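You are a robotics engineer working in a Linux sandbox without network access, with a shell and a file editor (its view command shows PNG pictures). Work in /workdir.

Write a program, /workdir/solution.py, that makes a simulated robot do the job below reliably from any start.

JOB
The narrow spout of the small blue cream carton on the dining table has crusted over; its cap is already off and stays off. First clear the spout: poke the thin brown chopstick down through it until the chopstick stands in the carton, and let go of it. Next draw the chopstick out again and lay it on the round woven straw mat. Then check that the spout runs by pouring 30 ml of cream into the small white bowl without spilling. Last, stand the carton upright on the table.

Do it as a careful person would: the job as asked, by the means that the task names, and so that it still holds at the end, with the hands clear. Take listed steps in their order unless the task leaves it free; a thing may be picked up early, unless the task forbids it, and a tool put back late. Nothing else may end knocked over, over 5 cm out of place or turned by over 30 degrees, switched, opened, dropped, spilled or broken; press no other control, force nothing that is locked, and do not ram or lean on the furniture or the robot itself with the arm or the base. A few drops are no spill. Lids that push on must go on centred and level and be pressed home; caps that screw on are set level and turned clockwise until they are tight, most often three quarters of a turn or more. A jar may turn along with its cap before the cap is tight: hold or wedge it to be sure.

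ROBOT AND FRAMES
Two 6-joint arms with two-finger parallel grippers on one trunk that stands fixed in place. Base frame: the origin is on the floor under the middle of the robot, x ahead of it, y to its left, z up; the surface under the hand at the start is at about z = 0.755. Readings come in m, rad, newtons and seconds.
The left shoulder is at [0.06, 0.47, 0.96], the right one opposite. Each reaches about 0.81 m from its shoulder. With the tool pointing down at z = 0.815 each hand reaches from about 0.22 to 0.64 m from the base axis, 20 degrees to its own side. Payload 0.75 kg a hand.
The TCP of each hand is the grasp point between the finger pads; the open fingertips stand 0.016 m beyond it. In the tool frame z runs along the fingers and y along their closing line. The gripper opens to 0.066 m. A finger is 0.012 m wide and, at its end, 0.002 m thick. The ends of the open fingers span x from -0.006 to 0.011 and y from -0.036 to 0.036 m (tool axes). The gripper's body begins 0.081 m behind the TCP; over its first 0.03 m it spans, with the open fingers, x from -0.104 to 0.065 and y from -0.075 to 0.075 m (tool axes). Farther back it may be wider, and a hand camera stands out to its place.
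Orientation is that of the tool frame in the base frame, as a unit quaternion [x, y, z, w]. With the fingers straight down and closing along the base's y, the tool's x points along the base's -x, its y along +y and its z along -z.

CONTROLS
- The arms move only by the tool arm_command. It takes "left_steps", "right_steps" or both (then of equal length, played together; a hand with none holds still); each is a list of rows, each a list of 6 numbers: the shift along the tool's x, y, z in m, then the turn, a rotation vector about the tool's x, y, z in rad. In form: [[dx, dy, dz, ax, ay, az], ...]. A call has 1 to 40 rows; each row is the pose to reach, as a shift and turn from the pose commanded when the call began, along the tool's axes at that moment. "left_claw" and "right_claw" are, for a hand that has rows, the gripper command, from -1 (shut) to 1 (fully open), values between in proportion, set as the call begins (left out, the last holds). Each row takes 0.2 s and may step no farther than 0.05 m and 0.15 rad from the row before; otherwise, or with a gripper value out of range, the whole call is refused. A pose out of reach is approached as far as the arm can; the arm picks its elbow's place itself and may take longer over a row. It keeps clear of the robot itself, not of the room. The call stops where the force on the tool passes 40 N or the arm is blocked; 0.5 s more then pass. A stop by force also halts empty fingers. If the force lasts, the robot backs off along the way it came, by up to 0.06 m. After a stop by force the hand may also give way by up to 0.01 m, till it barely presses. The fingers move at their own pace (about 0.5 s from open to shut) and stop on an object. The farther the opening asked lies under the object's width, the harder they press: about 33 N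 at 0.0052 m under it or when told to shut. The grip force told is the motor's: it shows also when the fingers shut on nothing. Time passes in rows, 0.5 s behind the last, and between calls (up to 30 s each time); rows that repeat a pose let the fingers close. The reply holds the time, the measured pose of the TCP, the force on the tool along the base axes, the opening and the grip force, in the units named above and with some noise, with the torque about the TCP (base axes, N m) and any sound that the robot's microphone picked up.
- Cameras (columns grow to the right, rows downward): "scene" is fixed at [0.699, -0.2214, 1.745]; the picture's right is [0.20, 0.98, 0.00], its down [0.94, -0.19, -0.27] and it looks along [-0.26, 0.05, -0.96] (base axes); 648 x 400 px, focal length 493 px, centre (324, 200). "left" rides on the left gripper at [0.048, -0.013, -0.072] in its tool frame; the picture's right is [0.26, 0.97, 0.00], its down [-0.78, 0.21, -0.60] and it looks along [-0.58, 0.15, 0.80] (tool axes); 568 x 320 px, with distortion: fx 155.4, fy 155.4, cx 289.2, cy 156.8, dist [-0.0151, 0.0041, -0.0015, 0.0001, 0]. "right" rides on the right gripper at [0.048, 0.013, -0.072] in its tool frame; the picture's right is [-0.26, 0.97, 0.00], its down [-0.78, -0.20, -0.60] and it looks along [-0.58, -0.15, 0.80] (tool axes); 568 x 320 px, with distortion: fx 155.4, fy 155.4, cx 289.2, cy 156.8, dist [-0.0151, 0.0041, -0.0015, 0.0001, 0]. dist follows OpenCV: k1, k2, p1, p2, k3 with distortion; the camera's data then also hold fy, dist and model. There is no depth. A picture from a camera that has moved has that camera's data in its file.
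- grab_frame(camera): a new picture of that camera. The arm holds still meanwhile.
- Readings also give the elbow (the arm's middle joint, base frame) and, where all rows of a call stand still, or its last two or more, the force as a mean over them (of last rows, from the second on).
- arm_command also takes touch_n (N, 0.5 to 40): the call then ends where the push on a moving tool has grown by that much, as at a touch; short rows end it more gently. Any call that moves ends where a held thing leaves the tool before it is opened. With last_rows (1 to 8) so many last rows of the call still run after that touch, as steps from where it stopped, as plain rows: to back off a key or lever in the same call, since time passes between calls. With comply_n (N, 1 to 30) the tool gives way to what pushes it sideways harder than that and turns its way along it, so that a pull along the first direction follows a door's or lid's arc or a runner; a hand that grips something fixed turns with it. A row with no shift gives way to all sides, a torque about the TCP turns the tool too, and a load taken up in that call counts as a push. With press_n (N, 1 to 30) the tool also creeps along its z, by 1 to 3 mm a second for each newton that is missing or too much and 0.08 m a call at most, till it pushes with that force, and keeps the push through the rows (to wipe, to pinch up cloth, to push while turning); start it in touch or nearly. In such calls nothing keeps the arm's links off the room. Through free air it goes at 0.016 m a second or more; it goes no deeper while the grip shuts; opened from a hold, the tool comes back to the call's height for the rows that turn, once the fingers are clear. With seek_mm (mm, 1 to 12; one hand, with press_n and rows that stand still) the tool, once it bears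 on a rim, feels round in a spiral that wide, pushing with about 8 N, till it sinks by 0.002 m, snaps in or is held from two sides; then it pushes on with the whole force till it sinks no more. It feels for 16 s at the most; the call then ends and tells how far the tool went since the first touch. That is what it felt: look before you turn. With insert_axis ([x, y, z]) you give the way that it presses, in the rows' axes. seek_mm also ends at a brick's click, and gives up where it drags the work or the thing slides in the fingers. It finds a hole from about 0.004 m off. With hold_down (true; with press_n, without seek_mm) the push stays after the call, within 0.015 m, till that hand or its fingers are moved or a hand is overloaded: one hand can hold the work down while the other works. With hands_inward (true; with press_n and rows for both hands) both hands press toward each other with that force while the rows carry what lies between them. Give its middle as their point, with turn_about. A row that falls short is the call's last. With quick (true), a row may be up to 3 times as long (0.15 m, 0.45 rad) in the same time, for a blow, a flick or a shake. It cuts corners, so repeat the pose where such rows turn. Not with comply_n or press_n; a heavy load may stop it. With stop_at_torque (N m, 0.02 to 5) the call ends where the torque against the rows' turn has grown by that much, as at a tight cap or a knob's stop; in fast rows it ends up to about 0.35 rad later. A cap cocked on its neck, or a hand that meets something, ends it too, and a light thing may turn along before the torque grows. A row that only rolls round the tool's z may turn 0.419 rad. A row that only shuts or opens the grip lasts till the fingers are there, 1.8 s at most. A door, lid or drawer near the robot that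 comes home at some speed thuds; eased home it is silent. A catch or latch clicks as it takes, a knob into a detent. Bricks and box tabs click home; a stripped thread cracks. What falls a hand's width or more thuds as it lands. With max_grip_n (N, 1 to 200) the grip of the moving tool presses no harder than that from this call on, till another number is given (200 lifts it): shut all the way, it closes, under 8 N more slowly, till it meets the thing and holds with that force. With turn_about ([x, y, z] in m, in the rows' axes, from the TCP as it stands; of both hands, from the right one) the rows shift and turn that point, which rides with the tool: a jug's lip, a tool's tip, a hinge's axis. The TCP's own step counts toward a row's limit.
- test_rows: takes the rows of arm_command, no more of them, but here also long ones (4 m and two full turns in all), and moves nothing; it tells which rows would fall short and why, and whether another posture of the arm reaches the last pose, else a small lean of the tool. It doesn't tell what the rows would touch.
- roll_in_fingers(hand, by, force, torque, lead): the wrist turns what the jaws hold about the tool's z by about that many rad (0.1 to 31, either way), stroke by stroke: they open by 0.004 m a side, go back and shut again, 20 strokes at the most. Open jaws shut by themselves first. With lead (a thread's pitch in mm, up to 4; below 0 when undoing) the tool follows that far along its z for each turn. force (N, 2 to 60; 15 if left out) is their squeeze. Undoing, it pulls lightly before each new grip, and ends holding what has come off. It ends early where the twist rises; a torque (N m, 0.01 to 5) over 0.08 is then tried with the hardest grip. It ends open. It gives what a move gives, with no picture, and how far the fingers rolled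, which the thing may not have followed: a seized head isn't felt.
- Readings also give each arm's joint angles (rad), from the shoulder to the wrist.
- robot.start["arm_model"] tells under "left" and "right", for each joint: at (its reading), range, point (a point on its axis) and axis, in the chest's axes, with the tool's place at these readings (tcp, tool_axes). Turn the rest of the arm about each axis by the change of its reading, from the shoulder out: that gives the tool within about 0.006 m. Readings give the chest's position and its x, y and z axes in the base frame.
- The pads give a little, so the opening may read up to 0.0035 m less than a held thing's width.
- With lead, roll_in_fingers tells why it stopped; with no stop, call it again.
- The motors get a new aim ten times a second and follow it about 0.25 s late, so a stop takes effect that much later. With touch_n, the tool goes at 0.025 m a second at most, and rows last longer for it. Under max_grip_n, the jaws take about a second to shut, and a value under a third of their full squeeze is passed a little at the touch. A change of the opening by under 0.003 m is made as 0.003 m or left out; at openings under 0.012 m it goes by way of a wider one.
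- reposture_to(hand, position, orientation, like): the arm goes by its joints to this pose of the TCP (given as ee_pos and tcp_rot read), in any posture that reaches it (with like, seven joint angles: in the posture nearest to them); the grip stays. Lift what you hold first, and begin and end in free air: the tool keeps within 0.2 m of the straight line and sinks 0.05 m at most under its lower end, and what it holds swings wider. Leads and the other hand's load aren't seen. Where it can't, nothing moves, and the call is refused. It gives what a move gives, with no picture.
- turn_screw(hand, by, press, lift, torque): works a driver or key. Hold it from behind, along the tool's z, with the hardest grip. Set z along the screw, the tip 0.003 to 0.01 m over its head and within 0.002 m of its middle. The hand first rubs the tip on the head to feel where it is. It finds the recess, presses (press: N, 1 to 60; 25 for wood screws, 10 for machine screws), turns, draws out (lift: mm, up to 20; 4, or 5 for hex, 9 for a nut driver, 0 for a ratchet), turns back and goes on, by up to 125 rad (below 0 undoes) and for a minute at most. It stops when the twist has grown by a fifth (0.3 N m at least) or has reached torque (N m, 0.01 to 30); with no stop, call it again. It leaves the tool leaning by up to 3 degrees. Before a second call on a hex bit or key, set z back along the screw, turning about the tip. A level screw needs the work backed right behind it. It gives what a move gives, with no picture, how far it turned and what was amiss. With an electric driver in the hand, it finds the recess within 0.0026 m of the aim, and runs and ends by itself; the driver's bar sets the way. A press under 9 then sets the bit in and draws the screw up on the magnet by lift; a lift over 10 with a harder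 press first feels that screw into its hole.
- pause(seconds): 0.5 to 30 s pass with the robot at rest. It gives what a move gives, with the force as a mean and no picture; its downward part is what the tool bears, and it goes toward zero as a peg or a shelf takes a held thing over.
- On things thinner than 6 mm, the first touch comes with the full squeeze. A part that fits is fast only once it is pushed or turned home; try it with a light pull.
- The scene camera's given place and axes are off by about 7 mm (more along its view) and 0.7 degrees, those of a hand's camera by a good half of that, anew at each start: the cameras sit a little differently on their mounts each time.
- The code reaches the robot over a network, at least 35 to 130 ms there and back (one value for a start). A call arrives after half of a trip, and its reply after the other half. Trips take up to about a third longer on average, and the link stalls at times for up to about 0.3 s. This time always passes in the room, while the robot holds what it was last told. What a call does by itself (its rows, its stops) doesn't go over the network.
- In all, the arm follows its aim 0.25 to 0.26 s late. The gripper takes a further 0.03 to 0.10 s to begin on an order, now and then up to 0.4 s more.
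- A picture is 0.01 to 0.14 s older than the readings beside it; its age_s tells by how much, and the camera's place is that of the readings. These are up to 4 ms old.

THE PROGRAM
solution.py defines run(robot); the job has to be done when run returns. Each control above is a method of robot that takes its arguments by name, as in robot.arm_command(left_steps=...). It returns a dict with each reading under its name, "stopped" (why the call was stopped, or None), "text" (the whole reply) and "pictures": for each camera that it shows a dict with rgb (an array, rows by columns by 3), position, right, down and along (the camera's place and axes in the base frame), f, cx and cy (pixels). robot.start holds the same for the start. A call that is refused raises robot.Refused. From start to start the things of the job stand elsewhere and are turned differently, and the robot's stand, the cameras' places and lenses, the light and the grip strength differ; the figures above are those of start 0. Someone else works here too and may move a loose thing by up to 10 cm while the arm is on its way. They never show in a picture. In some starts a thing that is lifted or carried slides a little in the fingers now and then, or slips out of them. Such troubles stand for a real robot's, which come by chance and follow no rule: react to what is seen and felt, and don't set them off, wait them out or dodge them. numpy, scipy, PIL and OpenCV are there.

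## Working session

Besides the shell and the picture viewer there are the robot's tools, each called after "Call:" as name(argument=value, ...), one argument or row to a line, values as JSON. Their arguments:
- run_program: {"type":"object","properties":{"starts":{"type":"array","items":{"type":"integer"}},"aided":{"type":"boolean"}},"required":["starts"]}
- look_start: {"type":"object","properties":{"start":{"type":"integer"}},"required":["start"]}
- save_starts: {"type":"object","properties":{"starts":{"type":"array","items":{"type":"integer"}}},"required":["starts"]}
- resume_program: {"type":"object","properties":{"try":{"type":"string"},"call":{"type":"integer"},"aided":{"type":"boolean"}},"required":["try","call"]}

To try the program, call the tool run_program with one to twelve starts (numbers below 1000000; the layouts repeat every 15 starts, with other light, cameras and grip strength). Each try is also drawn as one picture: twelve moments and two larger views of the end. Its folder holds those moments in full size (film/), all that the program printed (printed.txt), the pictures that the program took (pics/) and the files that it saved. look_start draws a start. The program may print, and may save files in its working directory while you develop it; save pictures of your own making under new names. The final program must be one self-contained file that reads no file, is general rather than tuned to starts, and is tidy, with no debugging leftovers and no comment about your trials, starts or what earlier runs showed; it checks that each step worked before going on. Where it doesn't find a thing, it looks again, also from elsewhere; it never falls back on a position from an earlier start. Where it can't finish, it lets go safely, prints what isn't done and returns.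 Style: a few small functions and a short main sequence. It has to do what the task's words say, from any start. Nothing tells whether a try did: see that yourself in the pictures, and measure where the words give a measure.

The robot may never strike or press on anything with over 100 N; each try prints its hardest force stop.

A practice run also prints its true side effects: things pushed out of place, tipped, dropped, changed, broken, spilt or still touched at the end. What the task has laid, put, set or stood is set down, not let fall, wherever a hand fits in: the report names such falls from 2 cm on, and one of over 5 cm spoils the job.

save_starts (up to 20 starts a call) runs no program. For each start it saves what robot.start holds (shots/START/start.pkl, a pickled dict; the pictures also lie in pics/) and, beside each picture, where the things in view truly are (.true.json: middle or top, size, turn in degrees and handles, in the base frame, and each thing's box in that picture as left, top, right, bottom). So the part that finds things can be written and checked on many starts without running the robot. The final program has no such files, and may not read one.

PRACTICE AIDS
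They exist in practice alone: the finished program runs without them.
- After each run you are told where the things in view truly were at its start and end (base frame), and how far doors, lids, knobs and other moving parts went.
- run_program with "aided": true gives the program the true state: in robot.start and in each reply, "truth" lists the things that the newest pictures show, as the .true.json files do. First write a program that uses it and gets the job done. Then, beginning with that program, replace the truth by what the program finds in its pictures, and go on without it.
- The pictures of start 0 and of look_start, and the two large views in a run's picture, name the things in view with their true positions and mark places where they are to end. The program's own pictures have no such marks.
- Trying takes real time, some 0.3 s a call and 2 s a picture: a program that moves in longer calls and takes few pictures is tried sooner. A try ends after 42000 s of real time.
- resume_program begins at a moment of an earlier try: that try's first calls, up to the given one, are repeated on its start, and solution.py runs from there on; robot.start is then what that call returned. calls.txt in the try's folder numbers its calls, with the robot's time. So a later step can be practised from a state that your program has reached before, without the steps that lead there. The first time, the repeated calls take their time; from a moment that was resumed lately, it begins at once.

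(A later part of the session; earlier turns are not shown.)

```bash
cd /workdir && cat src/a_base.py src/b_vision.py
```

```text
"""Clear the carton's spout with the chopstick, lay that on the mat, pour 30 ml, stand the carton up.

The right hand does the work and the left one lends its camera. Things are found by matching their
known outlines to the edges in the pictures; the same match over a first round of pictures tells how
far the joints and cameras are off. Lengths are in m, angles in rad, poses are 4 x 4 matrices.
"""
from collections import namedtuple
from contextlib import suppress
from itertools import combinations, product

import cv2
import numpy as np
from numpy import pi, radians
from numpy.linalg import inv, norm
from scipy.ndimage import gaussian_filter1d, map_coordinates
from scipy.spatial.distance import cdist
from scipy.spatial.transform import Rotation

X, Y, Z = np.eye(3)
TABLE = 0.755
CARTON_FLOOR, SPOUT, BOWL_RIM, MAT_TOP = 0.004, 0.133, 0.042, 0.004      # heights over the table
MAT_RADIUS, STICK_RADIUS, STICK_HALF = 0.14, 0.003, 0.11
LEAST_WIDTH = {'stick': 0.0007, 'carton': 0.045}                        # of the fingers that hold it
WANTED_ML = 30


class Failure(Exception):
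    """A step of the job cannot be finished."""


# ---------------------------------------------------------------------------------------- geometry

def move(shift):
    pose = np.tile(np.eye(4), np.shape(shift)[:-1] + (1, 1))
    pose[..., :3, 3] = shift
    return pose


def twist(step):
    """The pose given by a shift and a rotation vector."""
    pose = move(step[..., :3])
    pose[..., :3, :3] = Rotation.from_rotvec(step[..., 3:]).as_matrix()
    return pose


def turn(axis, angle):
    return twist(np.multiply.outer(angle, np.r_[0.0, 0, 0, axis]))


def gap(start, end):
    """The shift and rotation vector that lead from one pose to another, in the first one's axes."""
    step = inv(start) @ end
    return np.concatenate([step[..., :3, 3], Rotation.from_matrix(step[..., :3, :3]).as_rotvec()], -1)


def aim(heading, pitch, roll=0.0):
    """Fingers toward a heading and pitched down; at roll 0 the hand's camera is underneath."""
    return turn(Z, heading) @ turn(Y, pi / 2 + pitch) @ turn(Z, roll)


def bearing(vector):
    return np.arctan2(vector[1], vector[0])


def swing(start, end):
    """The shortest rotation that takes one direction to another."""
    return twist(np.r_[0, 0, 0, Rotation.align_vectors(end, start)[0].as_rotvec()])


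def through(path, stride, angle):
    """Poses along straight lines through a path, at most a stride and an angle apart."""
    poses = []
    for start, end in zip(path, path[1:]):
        step = gap(start, end)
        count = int(max(norm(step[:3]) / stride, norm(step[3:]) / angle)) + 1
        poses.extend(start @ twist(np.outer(np.arange(1, count + 1) / count, step)))
    return np.array(poses)


def grid(*axes):
    return np.stack(np.meshgrid(*axes, indexing='ij'), -1).reshape(-1, len(axes))


def every(first, second):
    """Each of the first poses followed by each of the second."""
    return (first[:, None] @ second).reshape(-1, 4, 4)


def carried(pose, balls):
    """Balls (rows of x, y, z, radius) that ride on a pose."""
    centres = balls[:, :3] @ pose[..., :3, :3].swapaxes(-1, -2) + pose[..., None, :3, 3]
    return np.concatenate([centres, np.broadcast_to(balls[:, 3:], centres.shape[:-1] + (1,))], -1)


def apart(first, second):
    """The least distance between two sets of balls."""
    return (cdist(first[:, :3], second[:, :3]) - first[:, 3:] - second[:, 3]).min()


# -------------------------------------------------------------------------------------------- arms

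LOWEST = np.array([-3.054, -1.815, 0.2, -3.054, -1.833, -3.054])
HIGHEST = np.array([3.054, 1.222, 3.107, 3.054, 2.199, 3.054])
FRICTION = np.array([0.004, 0.034, 0.013, 0.002, 0.005, 0.004])         # each joint's dead band
UPPER_ARM, FOREARM, HAND = np.array([0.0595, 0, 0.3]), 0.3, 0.2
FULL_OPENING, HAND_CAMERA = 0.066, np.array([0.048, 0, -0.072])
UPPER_BALLS = grid([0], [0], np.linspace(0, 0.3, 7), [0.06])
FORE_BALLS = grid([0], [0], np.linspace(0, FOREARM, 9), [0.042])
HAND_BALLS = np.vstack([
    grid([-0.017, 0.017], [-0.058, -0.03, 0, 0.03, 0.058], [-0.094], [0.021]),
    grid([0], [0], [-0.125, -0.16], [0.037]), grid([0.05], [-0.013, 0.013], [-0.08], [0.018]),
    [[-0.05, 0, -0.11, 0.022], [-0.085, 0, -0.108, 0.032]]])
FINGER_BALLS = np.array([                                               # y counts outward from the pad
    [0.001, 0.001, 0.012, 0.007], [0.002, 0.002, 0.005, 0.008], [0.002, 0.003, -0.002, 0.010],
    [0.003, 0.005, -0.011, 0.013], [0.003, 0.009, -0.023, 0.017], [0.003, 0.016, -0.038, 0.023],
    [0.003, 0.016, -0.052, 0.024], [0.003, 0.012, -0.068, 0.022]])


class Arm:
    """One arm. error holds its joints' offsets, its base's shift and its camera's shift and turn."""

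    def __init__(self, robot, side, reading):
        left = side == 'left'
        self.robot, self.side, self.reading = robot, side, reading
        self.signs = np.array([-1, 1, 1, -1, 1, -1]) if left else np.ones(6)
        self.shoulder = np.add(reading['chest position'], [0.06, 0.47 if left else -0.47, 0])
        self.error = np.zeros(15)
        self.ordered, self.sense, self.anchored = self.q, np.ones(6), False

    @property
    def q(self):
        return np.delete(self.reading[self.side + '_joint angles'], 2) * self.signs

    @property
    def flip(self):
        return np.sign(self.q[4] + self.error[4])

    @property
    def opening(self):
        return self.reading[self.side + '_gripper_width']

    def links(self, q, corrected=True):
        """Poses of the upper arm, the forearm and the tool."""
        q = (q + corrected * self.error[:6]).T
        upper = move(self.shoulder + corrected * self.error[6:9]) @ turn(Z, q[0]) @ turn(Y, q[1])
        fore = upper @ move(UPPER_ARM) @ turn(Y, q[2])
        wrist = fore @ move(FOREARM * Z) @ turn(Z, q[3]) @ turn(Y, q[4]) @ turn(Z, q[5])
        return upper, fore, wrist @ move(HAND * Z)

    def tool(self):
        return self.links(self.q)[2]

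    def joints(self, poses, flip):
        """Joint angles for tool poses, with the wrist bent one way (flip = 1) or the other (-1)."""
        wrist = poses[:, :3, 3] - HAND * poses[:, :3, 2] - self.shoulder - self.error[6:9]
        upper, slant = norm(UPPER_ARM), np.arctan2(UPPER_ARM[0], UPPER_ARM[2])
        bend = np.arccos(np.clip((norm(wrist, axis=1) ** 2 - upper ** 2 - FOREARM ** 2)
                                 / (2 * upper * FOREARM), -1, 1))
        lean = (np.arctan2(norm(wrist[:, :2], axis=1), wrist[:, 2]) - slant
                - np.arctan2(FOREARM * np.sin(bend), upper + FOREARM * np.cos(bend)))
        rest = turn(Y, -lean - bend - slant) @ turn(Z, -bearing(wrist.T)) @ poses
        return np.c_[bearing(wrist.T), lean, bend + slant,
                     np.arctan2(flip * rest[:, 1, 2], flip * rest[:, 0, 2]),
                     flip * np.arccos(np.clip(rest[:, 2, 2], -1, 1)),
                     np.arctan2(flip * rest[:, 2, 1], -flip * rest[:, 2, 0])] - self.error[:6]

    def slack(self, q):
        """How far a run of postures stays from joint limits, a straight elbow and a straight wrist."""
        true = q + self.error[:6]
        if np.abs(np.diff(q, axis=0)).max(initial=0) > 1.2:
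            return -1
        return min((q - LOWEST).min(), (HIGHEST - q).min(),
                   (true[:, 2].min() - 0.45) / 3, np.abs(q[:, 4]).min() - 0.12)

    def balls(self, q, opening):
        """Balls that cover the arm without its fingers, and balls that cover the fingers."""
        upper, fore, tool = self.links(q)
        finger = FINGER_BALLS + [0, opening / 2, 0, 0]
        body = [carried(upper, UPPER_BALLS), carried(fore, FORE_BALLS), carried(tool, HAND_BALLS)]
        return np.concatenate(body, -2), carried(tool, np.vstack([finger, finger * [1, -1, 1, 1]]))

    def sweep(self, *route):
        """Postures, one for each row, on straight lines of the joints. The wrist steps over its straight
        place with the other joints at rest, so that the robot finds the same posture for each pose."""
        corners = [route[0]]
        for a, b in zip(route, route[1:]):
            if a[4] * b[4] < 0:
                straight = a + (b - a) * a[4] / (a[4] - b[4])
                corners += [straight + np.eye(6)[4] * np.sign(a[4]) * bend for bend in (0.19, 0.064, -0.064, -0.19)]
            corners.append(b)
        postures = []
        for a, b in zip(corners, corners[1:]):
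            poses = self.links(np.linspace(a, b, 11))[2]
            steps = gap(poses[:-1], poses[1:])
            effort = np.r_[norm(steps[:, :3], axis=1) / 0.045, norm(steps[:, 3:], axis=1) / 0.13, np.abs(b - a) / 2]
            postures.extend(np.linspace(a, b, int(10 * effort.max()) + 2)[1:])
        return np.array(postures)

    def anchor(self):
        """Order the present posture outright, the wrist not straight. Rows count from the ordered pose,
        and they lead over the straight wrist only if that is known exactly."""
        q = self.q
        q[4] = np.copysign(max(abs(q[4]), 0.19), q[4])
        pose = self.links(q, corrected=False)[2]
        with suppress(self.robot.Refused):
            self.reading.update(self.robot.reposture_to(
                hand=self.side, position=pose[:3, 3].tolist(), like=np.insert(q * self.signs, 2, 0).tolist(),
                orientation=Rotation.from_matrix(pose[:3, :3]).as_quat().tolist()))
            self.ordered, self.anchored = q, True

    def play(self, postures, **options):
        """Order a run of postures, one for each row."""
        for first in range(0, len(postures), 40):
            part = np.array(postures[first:first + 40])
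            rows = gap(self.links(self.ordered, corrected=False)[2], self.links(part, corrected=False)[2])
            self.reading.update(self.robot.arm_command(**{self.side + '_steps': rows.tolist()}, **options))
            self.ordered = part[-1]
            if self.reading['stopped'] or 'out of reach' in self.reading['text'] or norm(self.q - part[-1]) > 0.6:
                self.ordered, self.anchored = self.q, False
                raise Failure(f"the {self.side} arm did not arrive: {self.reading['stopped'] or 'out of reach'}")

    def follow(self, *path, pace=1.0):
        """Move the tool in straight lines, leading each joint by its dead band."""
        wanted = self.joints(through([self.tool(), *path], 0.018 * pace, 0.08 * pace), self.flip)
        if self.slack(np.vstack([self.q, wanted])) < -0.1:
            raise Failure(f'the {self.side} arm cannot follow its path')
        last, lead, postures = self.q, self.ordered - self.q, []
        for q in wanted:
            sense = np.where(np.abs(q - last) > 0.002 * pace, np.sign(q - last), self.sense)
            lead = lead + (sense - self.sense) * FRICTION / 2
            postures.append(q + lead)
            last, self.sense = q, sense
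        self.play(postures)

    def reach(self, *path, pace=1.0):
        """Follow a path and correct what the soft joints leave undone at its end."""
        self.follow(*path, pace=pace)
        for _ in range(2):
            miss = gap(self.tool(), path[-1])
            if norm(miss[:3]) > 0.0013 or norm(miss[3:]) > 0.007:
                self.follow(path[-1])

    def roll(self, goal):
        """Turn the last joint alone, gently."""
        angle = goal - self.q[5]
        sense, count = np.sign(angle), int(abs(angle) / 0.025) + 1
        angle += (sense - self.sense[5]) * FRICTION[5] / 2
        self.sense[5] = sense
        self.play(self.ordered + np.outer(np.arange(1, count + 1) * angle / count, np.eye(6)[5]))

    def grip(self, opening, newtons=200):
        claw = {self.side + '_claw': min(2 * opening / FULL_OPENING - 1, 1)}
        self.play([self.ordered] * 2, max_grip_n=newtons, **claw)

# ------------------------------------------------------------------------------------------ vision

# outline: points, their tangents and the normals of the two faces that meet there; colour: the mix of
# red, green and blue in which the thing stands out by about contrast; radius: that of a dark
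# rod, whose contrast is taken as a log ratio so that it holds in shadows too.
Shape = namedtuple('Shape', 'outline colour contrast radius balls')


def ring(radius, height, count, first=(0, 1), second=(0, -1)):
    """A level circle between two faces whose normals are given as (outward, upward)."""
    angles = np.arange(count) * 2 * pi / count
    out = np.c_[np.cos(angles), np.sin(angles), np.zeros(count)]
    faces = [outward * out + upward * Z for outward, upward in (first, second)]
    return np.stack([radius * out + height * Z, np.cross(Z, out), *faces], 1)


def box(half):
    """The edges of a box that stands on the origin."""
    return np.array([(half * (Z + a + b + along * np.cross(a, b)), np.cross(a, b), a, b)
                     for a, b in combinations([X, -X, Y, -Y, Z, -Z], 2) if a @ b == 0
                     for along in np.linspace(-0.75, 0.75, 6)])


CARTON_HALF = np.array([0.0278, 0.0278, 0.0612])
CARTON_SKIN = np.array([(CARTON_HALF * (Z + normal + u * along + v * np.cross(normal, along)), normal)
                        for normal, along in ((X, Z), (-X, Z), (Y, Z), (-Y, Z), (Z, X))
                        for u, v in grid(np.linspace(-0.9, 0.9, 37), np.linspace(-0.85, 0.85, 17))])
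FLANGE = ring(0.0161, 0.125, 16, (-1, -0.4), (0, 1))
ALONG_STICK = np.r_[-0.165, -0.145, -0.125, np.linspace(-0.105, 0.105, 22), 0.125, 0.145, 0.165]
SHAPES = {
    'mat': Shape(ring(MAT_RADIUS, 0.003, 48), (-0.3, 1, -0.5), 25, 0, np.zeros((0, 4))),
    'bowl': Shape(ring(0.0452, BOWL_RIM, 32, second=(1, -0.3)), (-0.3, 0.5, 0.5), 50, 0,
                  np.c_[ring(0.034, 0.029, 14)[:, 0], np.full(14, 0.014)]),
    'carton': Shape(np.vstack([box(CARTON_HALF), FLANGE]), (-1, 0, 1), 45, 0,
                    np.vstack([grid([-0.015, 0.015], [-0.015, 0.015], np.linspace(0.012, 0.111, 6), [0.019]),
                               [0, 0, 0.122, 0.017]])),
    'spout': Shape(np.vstack([ring(0.0082, SPOUT, 24), FLANGE]), (-0.33, -0.33, -0.33), 40, 0, None),
    'cap': Shape(np.vstack([ring(0.0138, 0.010, 12, second=(1, 0)), ring(0.0138, 0, 12, first=(1, 0))]),
                 (-1, 0, 1), 60, 0, np.array([[0, 0, 0.002, 0.016]])),
    'stick': Shape(np.array([(along * Z, Z, X, -X) for along in ALONG_STICK]),
                   (1, 0, -0.5), 0.28, STICK_RADIUS, grid([0], [0], ALONG_STICK[3:-3], [0.006])),
}
CAMERA_SPREAD = np.r_[[0.007] * 3, [0.01] * 3]
ARM_SPREAD = np.r_[0.016, 0.008, 0.008, 0.04, 0.03, 0.05, [0.003] * 3, CAMERA_SPREAD]
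RANDOM = np.random.default_rng(0)


class View:
    """A new picture, freed of distortion, with the postures that the arms have in it."""

    def __init__(self, cell, camera):
        picture = cell.robot.grab_frame(camera=camera)['pictures'][camera]
        self.cell, self.camera = cell, camera
        self.postures = {side: (arm.q, arm.opening) for side, arm in cell.arms.items()}
        self.mount = move(picture['position'])
        axes = np.c_[picture['right'], picture['down'], picture['along']]
        self.mount[:3, :3] = Rotation.from_matrix(axes).as_matrix()
        if camera in cell.arms:
            self.mount = inv(cell.arms[camera].links(cell.arms[camera].q, corrected=False)[2]) @ self.mount
        self.lens = np.array([[picture['f'], 0, picture['cx'] - 0.5],
                              [0, picture.get('fy', picture['f']), picture['cy'] - 0.5], [0, 0, 1]])
        rgb = np.asarray(picture['rgb'], np.float32)
        maps = cv2.initUndistortRectifyMap(self.lens, np.array(picture.get('dist', np.zeros(5)), float), None,
                                           self.lens, rgb.shape[1::-1], cv2.CV_32FC1)
        self.rgb = cv2.remap(cv2.GaussianBlur(rgb, (0, 0), 0.6), *maps, cv2.INTER_CUBIC,
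                             borderMode=cv2.BORDER_REPLICATE)

    def eye(self):
        """The camera's pose, by what is now known of its errors."""
        pose = self.mount @ twist(self.cell.errors[self.camera][-6:])
        if self.camera == 'scene':
            return pose
        return self.cell.arms[self.camera].links(self.postures[self.camera][0])[2] @ pose

    def tinted(self, name, colour=None):
        """The picture in a thing's colour mix; NaN where an arm or the carton is in the way."""
        balls = [part for side, arm in self.cell.arms.items() for part in arm.balls(*self.postures[side])]
        if name not in ('carton', 'spout') and 'carton' in self.cell.poses:
            balls.append(carried(self.cell.poses['carton'], SHAPES['carton'].balls))
        balls = carried(inv(self.eye()), np.vstack(balls))
        tangent = norm(balls[:, :3], axis=1) ** 2 - balls[:, 3] ** 2
        height, width = self.rgb.shape[:2]
        rays = grid(np.arange(0.5, width, 2), np.arange(0.5, height, 2), [1]) @ inv(self.lens).T
        limits = balls[tangent > 1e-3, :3] / np.sqrt(tangent[tangent > 1e-3, None])
        hidden = ((np.float32(limits) @ np.float32(rays.T)).max(0) > norm(rays, axis=1)).reshape((width + 1) // 2, -1).T
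        image = self.rgb @ np.float32(colour or SHAPES[name].colour)
        image[hidden.repeat(2, 0).repeat(2, 1)[:height, :width]] = np.nan
        return np.log(np.maximum(image, 0) + 10) if SHAPES[name].radius else image

    def project(self, points, eye):
        """Pixels (column, row) of points of the base frame."""
        seen = (points - eye[:3, 3]) @ eye[:3, :3] @ self.lens.T
        return np.moveaxis(seen[..., :2] / np.maximum(seen[..., 2:], 1e-3), -1, 0)

    def trace(self, shape, poses):
        """Pixels of a shape's outline at each pose, their outward normals (NaN where they are not on
        the silhouette) and the pixels that a metre spans there."""
        points, tangents, first, second = np.float32(shape.outline.transpose(1, 2, 0))
        local = np.float32(inv(self.eye()) @ poses)[:, :3]
        matrix = np.float32(self.lens) @ local
        seen, along = matrix[..., :3] @ points + matrix[..., 3:], matrix[..., :3] @ tangents
        depth = np.where(seen[:, 2] > 0.02, seen[:, 2], np.nan)
        pixels = seen[:, :2].swapaxes(0, 1) / depth
        right, down = along[:, :2].swapaxes(0, 1) - pixels * along[:, 2]
        side = 1
        if not shape.radius:
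            viewer = -np.einsum('nij,ni->nj', local[..., :3], local[..., 3])
            facing = [viewer @ face > (face * points).sum(0) for face in (first, second)]
            side = np.where(facing[0] == facing[1], np.nan, 2 * facing[0] - 1)
        return pixels, np.array([-down, right]) * side / (np.hypot(right, down) + 1e-9), self.lens[0, 0] / depth


def sample(image, pixels):
    return map_coordinates(image, np.nan_to_num(pixels[::-1], nan=-9), order=1, cval=np.nan)


def contrast(image, shape, pixels, normals, scale, span):
    """How much the picture looks like the shape's outline at these pixels, 1 being a clear edge: one
    array of that for an outline, two for the two sides of a rod."""
    def at(offset):
        return sample(image, pixels + normals * offset) / shape.contrast

    if not shape.radius:
        return np.array([at(-span) - at(span)])
    half = shape.radius * scale
    core = np.maximum(half - span, 0)
    return np.where(half > 0.8, [at(-half - span) - at(-core), at(half + span) - at(core)], np.nan)


def votes(view, name, poses, blur):
    """For each pose and outline point: up to 0.6 for an edge within blur, under 0 for none, NaN if hidden.
    A line with unlike sides, or one that runs on beyond the ends, is not the chopstick."""
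    image, found = view.tinted(name), []
    for first in range(0, len(poses), 20000):
        pixels, normals, scale = view.trace(SHAPES[name], poses[first:first + 20000])
        sides = contrast(image, SHAPES[name], pixels, normals, scale, np.maximum(blur * scale, 1.8))
        found.append(np.clip(sides.min(0) - 0.1 * np.ptp(sides, axis=0), 0, 1))
    found = np.concatenate(found)
    if name != 'stick':
        return found - 0.4
    return np.where(np.abs(ALONG_STICK) < STICK_HALF, 0.86 * found - 0.26, -5 * np.maximum(found - 0.15, 0))


def evidence(views, name, poses):
    """The sum of all votes for each of the poses."""
    return sum(np.nansum(votes(view, name, poses, 0.0015), 1) for view in views)


def beats(views, name, rival, pose):
    """Whether a rival pose gets clearly more votes than the one that was believed so far."""
    new, old = evidence(views, name, np.array([rival, pose]))
    return new > old + max(1.5, 0.1 * old)


def search(views, name, poses):
    """The pose that gets the most votes. The worse half drops out after each view, and the best few
    are tried again with small nudges."""
    total = np.zeros(len(poses))
    for view in sorted(views, key=lambda view: view.camera != 'scene'):
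        total += np.nansum(votes(view, name, poses, 0.003 if name == 'stick' else 0.005), 1)
        if len(poses) > 5000:
            keep = total >= np.median(total)
            poses, total = poses[keep], total[keep]
    if name == 'stick':
        steps = np.array([-0.013, 0, 0.013])
        poses = every(poses[np.argsort(-total)[:60]], twist(grid(steps / 10, [0], steps, [0], steps, [0])))
        total = evidence(views, name, poses)
    return poses[total.argmax()]


def support(views, name, pose):
    """How plainly a thing shows at a pose: 1 at best, under 0 if it is not there."""
    cast = np.concatenate([votes(view, name, pose[None], 0.0015)[0] for view in views])
    return np.nansum(cast) / 0.6 / (np.isfinite(cast).sum() + 6)


def slide(views, pose):
    """The chopstick's pose, shifted along its axis until it ends where it is seen to end."""
    shifts = np.arange(-0.044, 0.045, 0.002)
    poses = pose @ move(np.outer(shifts, Z))
    total = np.convolve(evidence(views, 'stick', poses), np.ones(5), 'valid')
    return poses[2 + (total - 100 * np.abs(shifts[2:-2])).argmax()]


def likeness(first, pose, view, poses):
    """How well the carton's print, as it showed at a pose in a first view, matches a view at each of the poses."""
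    def shades(view, poses):
        spots = points @ poses[:, :3, :3].swapaxes(1, 2) + poses[:, None, :3, 3]
        values = sample(np.log(np.maximum(view.rgb[..., 0], 0) + 30), view.project(spots, view.eye()))
        values = np.nan_to_num(values - np.nanmean(values, 1, keepdims=True))
        return values / norm(values, axis=1, keepdims=True)

    points, normals = CARTON_SKIN.swapaxes(0, 1)
    points = points[(((inv(pose) @ first.eye())[:3, 3] - points) * normals).sum(1) > 0]
    return shades(view, poses) @ shades(first, pose[None])[0]


def align(arm, views, names):
    """Try joint offsets at random, ever closer round the best, until the things show about where they are."""
    arm.error[:] = 0
    for share, blur in ((1.5, 0.02), (0.6, 0.014), (0.3, 0.008)):
        tried, total = RANDOM.normal(0, share * ARM_SPREAD[:6], (3000, 6)), 0
        for view, name in product(views, names):
            eyes = arm.links(view.postures[arm.side][0] + tried)[2] @ view.mount
            total += np.nansum(votes(view, name, view.eye() @ inv(eyes) @ view.cell.poses[name], blur), 1)
        arm.error[:6] += tried[total.argmax()]


def edges(view, image, name, pose, window):
    """Outline points that have an edge within a window: the points, the edges' pixels, their weighted normals."""
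    shape, steps = SHAPES[name], np.linspace(-1, 1, 41)
    pixels, normals, scale = (part[..., 0, :, None] for part in view.trace(shape, pose[None]))
    reach = np.maximum(window * scale, 3)
    tried = pixels + normals * reach * steps
    sides = contrast(image, shape, tried, normals, scale, np.maximum(reach / 12, 1.3))
    found = np.minimum(sides.mean(0), 2 * sides.min(0))
    best = gaussian_filter1d(np.nan_to_num(found), 1.5).argmax(1).clip(2, 38)
    rows = np.arange(len(best))
    good = (found[rows, best] > 0.25) & (np.abs(best - 20) < 18) & np.isfinite(
        found[rows, best - 2] + found[rows, best + 2] + found[:, 20])
    return shape.outline[good, 0], tried[:, rows, best][:, good], (normals * 6 / reach)[:, good, 0]


def fit(cell, views, spreads, windows):
    """Correct the named things' poses and cameras' errors, each by about its spread, until the outlines
    meet the edges in the views. The edges are sought anew within each of the windows."""
    names = [name for name in spreads if name in SHAPES]
    before, images = dict(cell.poses), [[view.tinted(name) for name in names] for view in views]
    spread = np.concatenate(list(spreads.values()))
    cuts = np.cumsum([len(part) for part in spreads.values()])

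    def adopt(state):
        for name, part in zip(spreads, np.split(state * spread, cuts)):
            if name in names:
                pivot = cell.right.tool() if name == cell.load else before[name]
                cell.poses[name] = pivot @ twist(part) @ inv(pivot) @ before[name]
            else:
                cell.errors[name][:] = part

    def misses(state):
        adopt(state)
        result = []
        for view, found in zip(views, matches):
            eye = view.eye()
            for name, (points, pixels, normals) in zip(names, found):
                points = points @ cell.poses[name][:3, :3].T + cell.poses[name][:3, 3]
                result.append(((view.project(points, eye) - pixels) * normals).sum(0))
        return np.concatenate(result)

    state = np.concatenate([np.zeros(6) if name in names else cell.errors[name] / spreads[name]
                            for name in spreads])
    for window in windows:
        matches = [[edges(view, image, name, cell.poses[name], window) for name, image in zip(names, tints)]
                   for view, tints in zip(views, images)]
        miss, step, unit = misses(state), np.zeros(len(state)), np.eye(len(state))
        slopes = np.array([(misses(state + 1e-3 * nudge) - miss) / 1e-3 if free else 0 * miss
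                           for nudge, free in zip(unit, spread)])
        for tolerance in (4, 2, 1, 1):
            weighted = slopes / (1 + ((miss + step @ slopes) / tolerance) ** 2)
            step = -np.linalg.solve(weighted @ slopes.T + unit, weighted @ miss + state)
        state += step
        adopt(state)
```

```bash
cd /workdir && cat src/c_cell.py
```

```text
# ------------------------------------------------------------------------------- the robot's picture

# Postures high over the table; those to look from are as unlike each other as may be.
PARK = np.array([-0.5, -0.5, 2.25, 0.9, 1.3, -1.65])
RAISED = np.array([0, -0.3, 1.5, 0, 0, 0])
LOOKOUTS = {
    'left': np.array([
        [-1.1, 0.2, 1.7, 0.4, 0.3, -1.1], [-1.0, 0.3, 1.4, 0.5, 1.1, 2.2], [-1.2, 0.6, 1.0, -2.6, -1.2, 2.2],
        [-0.2, 0.65, 0.9, -0.9, 1.5, -1.7], [-0.4, 0.5, 1.5, 2.0, -0.9, -0.8], [-0.8, 0.6, 0.9, 2.8, -1.1, -2.6]]),
    'right': np.array([
        [-0.1, -0.2, 2.0, 0.3, 1.4, -0.9], [0.7, 0.4, 1.2, -0.2, 1.6, 0.8],
        [0.6, -0.3, 2.4, 0.8, 0.3, 1.4], [1.2, -0.3, 2.3, -0.9, 0.6, -2.3], [1.2, 0.2, 1.7, -0.8, 1.4, -1.6],
        [1.0, 0.65, 0.9, 2.4, -1.5, -1.8], [1.1, 0.6, 1.1, 2.5, -1.6, 2.8], [0.2, 0.65, 0.9, 0.7, 1.8, 2.3],
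        [-0.2, -0.6, 2.6, -2.2, -0.6, 1.8], [0.1, 0.6, 1.2, -2.2, -1.6, 0.7], [-0.1, 0.5, 1.2, 0.7, 1.8, -2.6],
        [-0.2, 0.5, 1.4, 1.0, 1.5, -1.0]])}
CAMERAS = 'scene', 'left', 'right'
# How freely a fit may shift and turn a thing: along its own axes or, while it is held, the tool's.
ON_TABLE = np.array([0.02, 0.02, 0, 0, 0, 0.2])
LYING = np.array([0.005, 0.0005, 0, 0, 0.05, 0])
LEANING = np.array([0.005, 0.005, 0, 0.05, 0.05, 0])
IN_FINGERS = np.array([0.005, 0.005, 0.005, 0.03, 0.05, 0.03])
GONE, SEEN, PLAIN = -0.1, 0.15, 0.35                                    # supports: not there, found, beyond doubt
PLATE_FRONT, PLATE_TOP = 0.17, 0.82                                     # the plate that bears the arms
FAR_SIDE = grid([0.8], [-0.16, -0.08, 0], [0.78, 0.82, 0.86], [0.055])  # shunned: the jugs' part of the table

# path: tool poses that have to be clear; later: poses after them that only have to be in reach.
Plan = namedtuple('Plan', 'cost path later q', defaults=((), None))


def table_places(name):
    """Poses that cover every way in which a thing can rest on the table."""
    if name == 'stick':
        lines = move(grid(np.arange(-0.56, 0.56, 0.004), [0], np.arange(-0.56, 0.56, 0.04)))
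        level = move([0.52, -0.1, TABLE + STICK_RADIUS]) @ turn(Z, np.arange(0, pi, 0.035)) @ turn(X, pi / 2)
        poses = every(level, lines)
        return poses[(np.abs(poses[:, 0, 3] - 0.52) < 0.28) & (np.abs(poses[:, 1, 3] + 0.1) < 0.46)]
    places = move(grid(np.arange(0.26, 0.84, 0.006), np.arange(-0.56, 0.38, 0.006), [TABLE]))
    return every(places, turn(Z, np.arange(0, pi / 2, pi / 12) if name == 'carton' else [0]))


def spout_places(carton):
    """Poses that cover every way in which the chopstick can stand in the carton."""
    play, lean = [-0.005, 0, 0.005], np.arange(-0.24, 0.25, 0.02)
    return carton @ twist(grid(play, play, [SPOUT], lean, lean, [0])) @ move((CARTON_FLOOR + STICK_HALF - SPOUT) * Z)


class Cell:
    """The arms, the cameras, where the things are and what the right hand holds."""

    def __init__(self, robot):
        self.robot, self.reading = robot, dict(robot.start)
        self.arms = {side: Arm(robot, side, self.reading) for side in ('left', 'right')}
        self.left, self.right = self.arms.values()
        self.errors = {'scene': np.zeros(6), 'left': self.left.error, 'right': self.right.error}
        self.poses = {}
        self.load = self.hold = self.origin = None      # the held thing, its pose in the tool, where it was
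        self.grasp_view = None                          # the hand camera's picture of it there
        self.way_out = None                             # a tool pose that frees the right hand
        self.tilt = self.poured = 0                     # how far the carton has been tipped, and the ml

    def feel(self):
        """Bring the held thing's pose up to date, or notice that the fingers have lost it."""
        if self.load and self.right.opening < LEAST_WIDTH[self.load]:
            name, self.load = self.load, None
            raise Failure(f'the {name} slipped out of the fingers')
        if self.load:
            self.poses[self.load] = self.right.tool() @ self.hold

    def look(self, *cameras, wait=0.5):
        """New pictures, once the soft joints have come to rest."""
        self.reading.update(self.robot.pause(seconds=wait))
        self.feel()
        return [View(self, camera) for camera in cameras]

    def survey(self):
        """Look from many sides, find the things and learn the errors of joints and cameras. Of the fixed
        camera's pictures those are used in which the arms hide least."""
        scenes, views = self.look('scene'), []
        self.park(self.right)
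        for side, arm in self.arms.items():
            for q in [*LOOKOUTS[side], PARK * arm.signs]:
                self.travel(arm, q)
                scene, hand = self.look('scene', side)
                scenes.append(scene)
                views.append(hand)
        self.calibrate(sorted(scenes, key=lambda scene: np.isnan(scene.tinted('mat')).sum())[:3] + views)

    def calibrate(self, views):
        def agrees(camera):
            return support(sights[camera], 'mat', self.poses['mat']) > (SEEN if camera == 'scene' else PLAIN)

        cameras = {'scene': CAMERA_SPREAD, 'left': ARM_SPREAD, 'right': ARM_SPREAD}
        sights = {camera: [view for view in views if view.camera == camera] for camera in cameras}
        marks, things = ('carton', 'mat'), ('carton', 'mat', 'bowl', 'cap')
        for name in marks:
            self.poses[name] = search(sights['scene'], name, table_places(name))
        for _ in range(4):
            for side in [side for side in self.arms if not agrees(side)]:
                align(self.arms[side], sights[side], marks)
            fit(self, views, {**cameras, **dict.fromkeys(marks, ON_TABLE)}, (0.03, 0.02, 0.012, 0.008))
            if all(map(agrees, cameras)):
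                break
        else:
            raise Failure('the cameras do not agree on where the mat is')
        for name in things:
            self.poses[name] = search(views, name, table_places(name))
        fit(self, views, {**cameras, **dict.fromkeys(things, ON_TABLE)}, (0.012, 0.006, 0.004, 0.003))
        guess = search(views, 'stick', table_places('stick'))
        self.poses['stick'] = self.settle_loose('stick', views, guess)[1]

    def settle(self, name, views, guess, spread, ends=False):
        """Fit a thing from a guess on, a chopstick's ends too if asked; gives its support and its pose."""
        self.poses[name] = guess
        fit(self, views, {name: spread}, (0.008, 0.005, 0.003))
        pose = self.poses.pop(name)
        pose = slide(views, pose) if ends else pose
        return support(views, name, pose), pose

    def settle_loose(self, name, views, guess):
        """The same for a thing at rest: on the table, on the mat or on the carton's floor."""
        if name != 'stick':
            return self.settle(name, views, guess, ON_TABLE)
        if guess[2, 2] > 0.7:
            sunk = guess @ move((TABLE + CARTON_FLOOR + STICK_HALF * guess[2, 2] - guess[2, 3]) * Z)
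            return self.settle(name, views, sunk, LEANING)
        height = TABLE + STICK_RADIUS + MAT_TOP * (self.from_mat(guess[:3, 3]) < MAT_RADIUS)
        level = move([*guess[:2, 3], height]) @ turn(Z, bearing(guess[:3, 2]) + pi / 2) @ turn(X, pi / 2)
        return self.settle(name, views, level, LYING, ends=True)

    def from_mat(self, point):
        return norm(point[:2] - self.poses['mat'][:2, 3])

    def locate(self, name, views):
        """Find a loose thing where it was last seen, or near that, or anywhere; gives its support."""
        last, anywhere = self.poses[name], table_places(name)
        seen, pose = self.settle_loose(name, views, last)
        rounds = [anywhere[norm(anywhere[:, :2, 3] - last[:2, 3], axis=1) < 0.13], anywhere]
        if name == 'stick':
            rounds.insert(int(last[2, 2] < 0.7), spout_places(self.poses['carton']))
        needed = SEEN
        for places in filter(len, rounds):
            rival = self.settle_loose(name, views, search(views, name, places))
            if rival[0] > needed and beats(views, name, rival[1], pose):
                seen, pose = rival
            if seen > PLAIN - 0.1:
                break
            needed = PLAIN
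        self.poses[name] = pose if seen > SEEN else last
        return seen

    def find(self, name, lookouts=0):
        """Locate a thing in new pictures, then from at least so many lookouts, until it shows twice in one place."""
        arm = self.left if self.load else self.right
        views = self.look(*CAMERAS)
        for other in sorted({'carton', 'bowl'} - {name, self.load}):
            if support(views, other, self.poses[other]) < GONE:
                self.locate(other, views)
        for tried, q in enumerate(LOOKOUTS[arm.side]):
            last = self.poses[name]
            if self.locate(name, views) > SEEN and norm(gap(last, self.poses[name])[:3]) < 0.015 and tried >= lookouts:
                if tried:
                    self.park(arm)
                return
            with suppress(Failure):
                self.travel(arm, q)
            scene, hand = self.look('scene', arm.side)
            views = [scene, *views[1:][-3:], hand]
        raise Failure(f'the {name} is not to be seen')

    def confirm(self, name):
        """Make sure that a thing has not been moved since it was last seen, or only a little lengthwise."""
        before = self.poses[name]
        seen = self.locate(name, self.look(*CAMERAS))
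        if seen < GONE or norm(gap(before, self.poses[name])[:3] * [1, 1, 0.25]) > 0.005:
            raise Failure(f'the {name} has been moved')
        self.poses[name] = before

    def track_stick(self, views, ends=False):
        """Find the chopstick between the fingers, where it may have slid or turned; gives its support."""
        tool = self.right.tool()
        seen, pose = self.settle('stick', views, tool @ self.hold, IN_FINGERS, ends)
        pivots = twist(grid([0], [-0.003, 0, 0.003], [0.006, 0.01, 0.014], [0], np.arange(-1.7, 1.7, 0.01), [0]))
        guess = search(views, 'stick', tool @ pivots @ move(-0.01 * Z) @ self.hold)
        rival = self.settle('stick', views, guess, IN_FINGERS, ends)
        if rival[0] > max(seen + 0.1, PLAIN):
            seen, pose = rival
        if seen > SEEN:
            self.hold = inv(tool) @ pose
        self.feel()
        return seen

    def track_carton(self):
        """Measure how far the upright carton has slid or turned between the fingers."""
        view, = self.look('right')
        hold, steps = self.hold, np.arange(-8, 9)
        for shift, angle in ((0.003, 0.04), (0.0005, 0.008)):
            holds = twist(grid(shift * steps, [0], shift * steps, [0], angle * steps, [0])) @ hold
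            match = likeness(self.grasp_view, self.origin, view, self.right.tool() @ holds)
            hold = holds[match.argmax()]
        if match.max() > 0.5:
            self.hold = hold
        self.feel()

    def clearance(self, arm, q, touch=()):
        """The least distance, over a run of postures, between an arm with its load and anything else.
        The fingers and the load may meet what is named in touch."""
        other = self.left if arm is self.right else self.right
        body, tips = arm.balls(q, arm.opening)
        body, tips = body[:, len(UPPER_BALLS):].reshape(-1, 4), tips.reshape(-1, 4)
        things = {name: carried(pose, SHAPES[name].balls) for name, pose in self.poses.items() if name != 'mat'}
        things['arm'] = np.vstack(other.balls(other.q, other.opening)) + [0, 0, 0, 0.03]
        if self.load and arm is self.right:
            del things[self.load]
            load = carried(arm.links(q)[2] @ self.hold, SHAPES[self.load].balls)
            tips = np.vstack([tips, load.reshape(-1, 4)])
        both = np.vstack([body, tips])
        least = [apart(body if name in touch else both, balls) for name, balls in things.items()]
        own = body if 'table' in touch else both
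        plate = np.maximum(both[:, 0] - PLATE_FRONT, both[:, 2] - PLATE_TOP) - both[:, 3]
        table = own[:, 2] - own[:, 3] - TABLE + 0.005
        return min(*least, plate.min(), table.min(), max(apart(both, FAR_SIDE), 0.006))

    def choose(self, arm, plans, touch=(), flips=(1, -1)):
        """The cheapest plan that leaves the arm room, with the posture in which it begins."""
        self.feel()
        best, chosen = -np.inf, None
        for plan in sorted(plans, key=lambda plan: plan.cost):
            if 1 - plan.cost <= best:
                break
            path = through([plan.path[0], *plan.path], 0.03, 0.15)
            poses = np.vstack([path, through([path[-1], *plan.later], 0.05, 0.15)]) if len(plan.later) else path
            for flip in flips:
                q = arm.joints(poses, flip)
                cost = plan.cost + 0.015 * np.abs(q[0] - arm.q).sum()
                ease = min(arm.slack(q) / 0.15, 1)
                if ease > 0.15 and ease - cost > best:
                    ease = min(ease, self.clearance(arm, q[:len(path)], touch) / 0.015)
                    if ease > 0 and ease - cost > best:
                        best, chosen = ease - cost, plan._replace(q=q[0])
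        if chosen is None:
            raise Failure(f'the {arm.side} arm has no room for its next move')
        return chosen

    def travel(self, arm, goal):
        """Go to a posture by the joints, straight or else by way of raised or drawn back postures."""
        def room(postures):
            return self.clearance(arm, np.array(postures))

        if not arm.anchored:
            arm.anchor()
        self.feel()
        start = arm.ordered
        enough = min(0.04, room([start]) - 0.003, room([goal]) - 0.003)
        routes = [arm.sweep(start, goal)]
        for shares, (home, joints) in product(((0.3, 0.3), (0.6, 0.6), (0.3, 1), (1, 0.3), (1, 1)), (
                (RAISED, [0, 1, 1, 0, 0, 0]), (PARK, [0, 1, 1, 0, 0, 0]), (PARK, [1, 1, 1, 0, 0, 0]))):
            detour = [q + share * (home * arm.signs - q) * joints for q, share in zip((start, goal), shares)]
            routes.append(arm.sweep(start, *detour, goal))
        route = max(routes, key=lambda route: min(room(route), enough))
        if room(route) < min(enough, 0.005):
            raise Failure(f'the {arm.side} arm finds no free way')
        arm.play(route)
        arm.sense = np.where(arm.q > goal, -1, 1)

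    def park(self, arm):
        if np.abs(arm.q - PARK * arm.signs).max() > 0.15:
            self.travel(arm, PARK * arm.signs)
```

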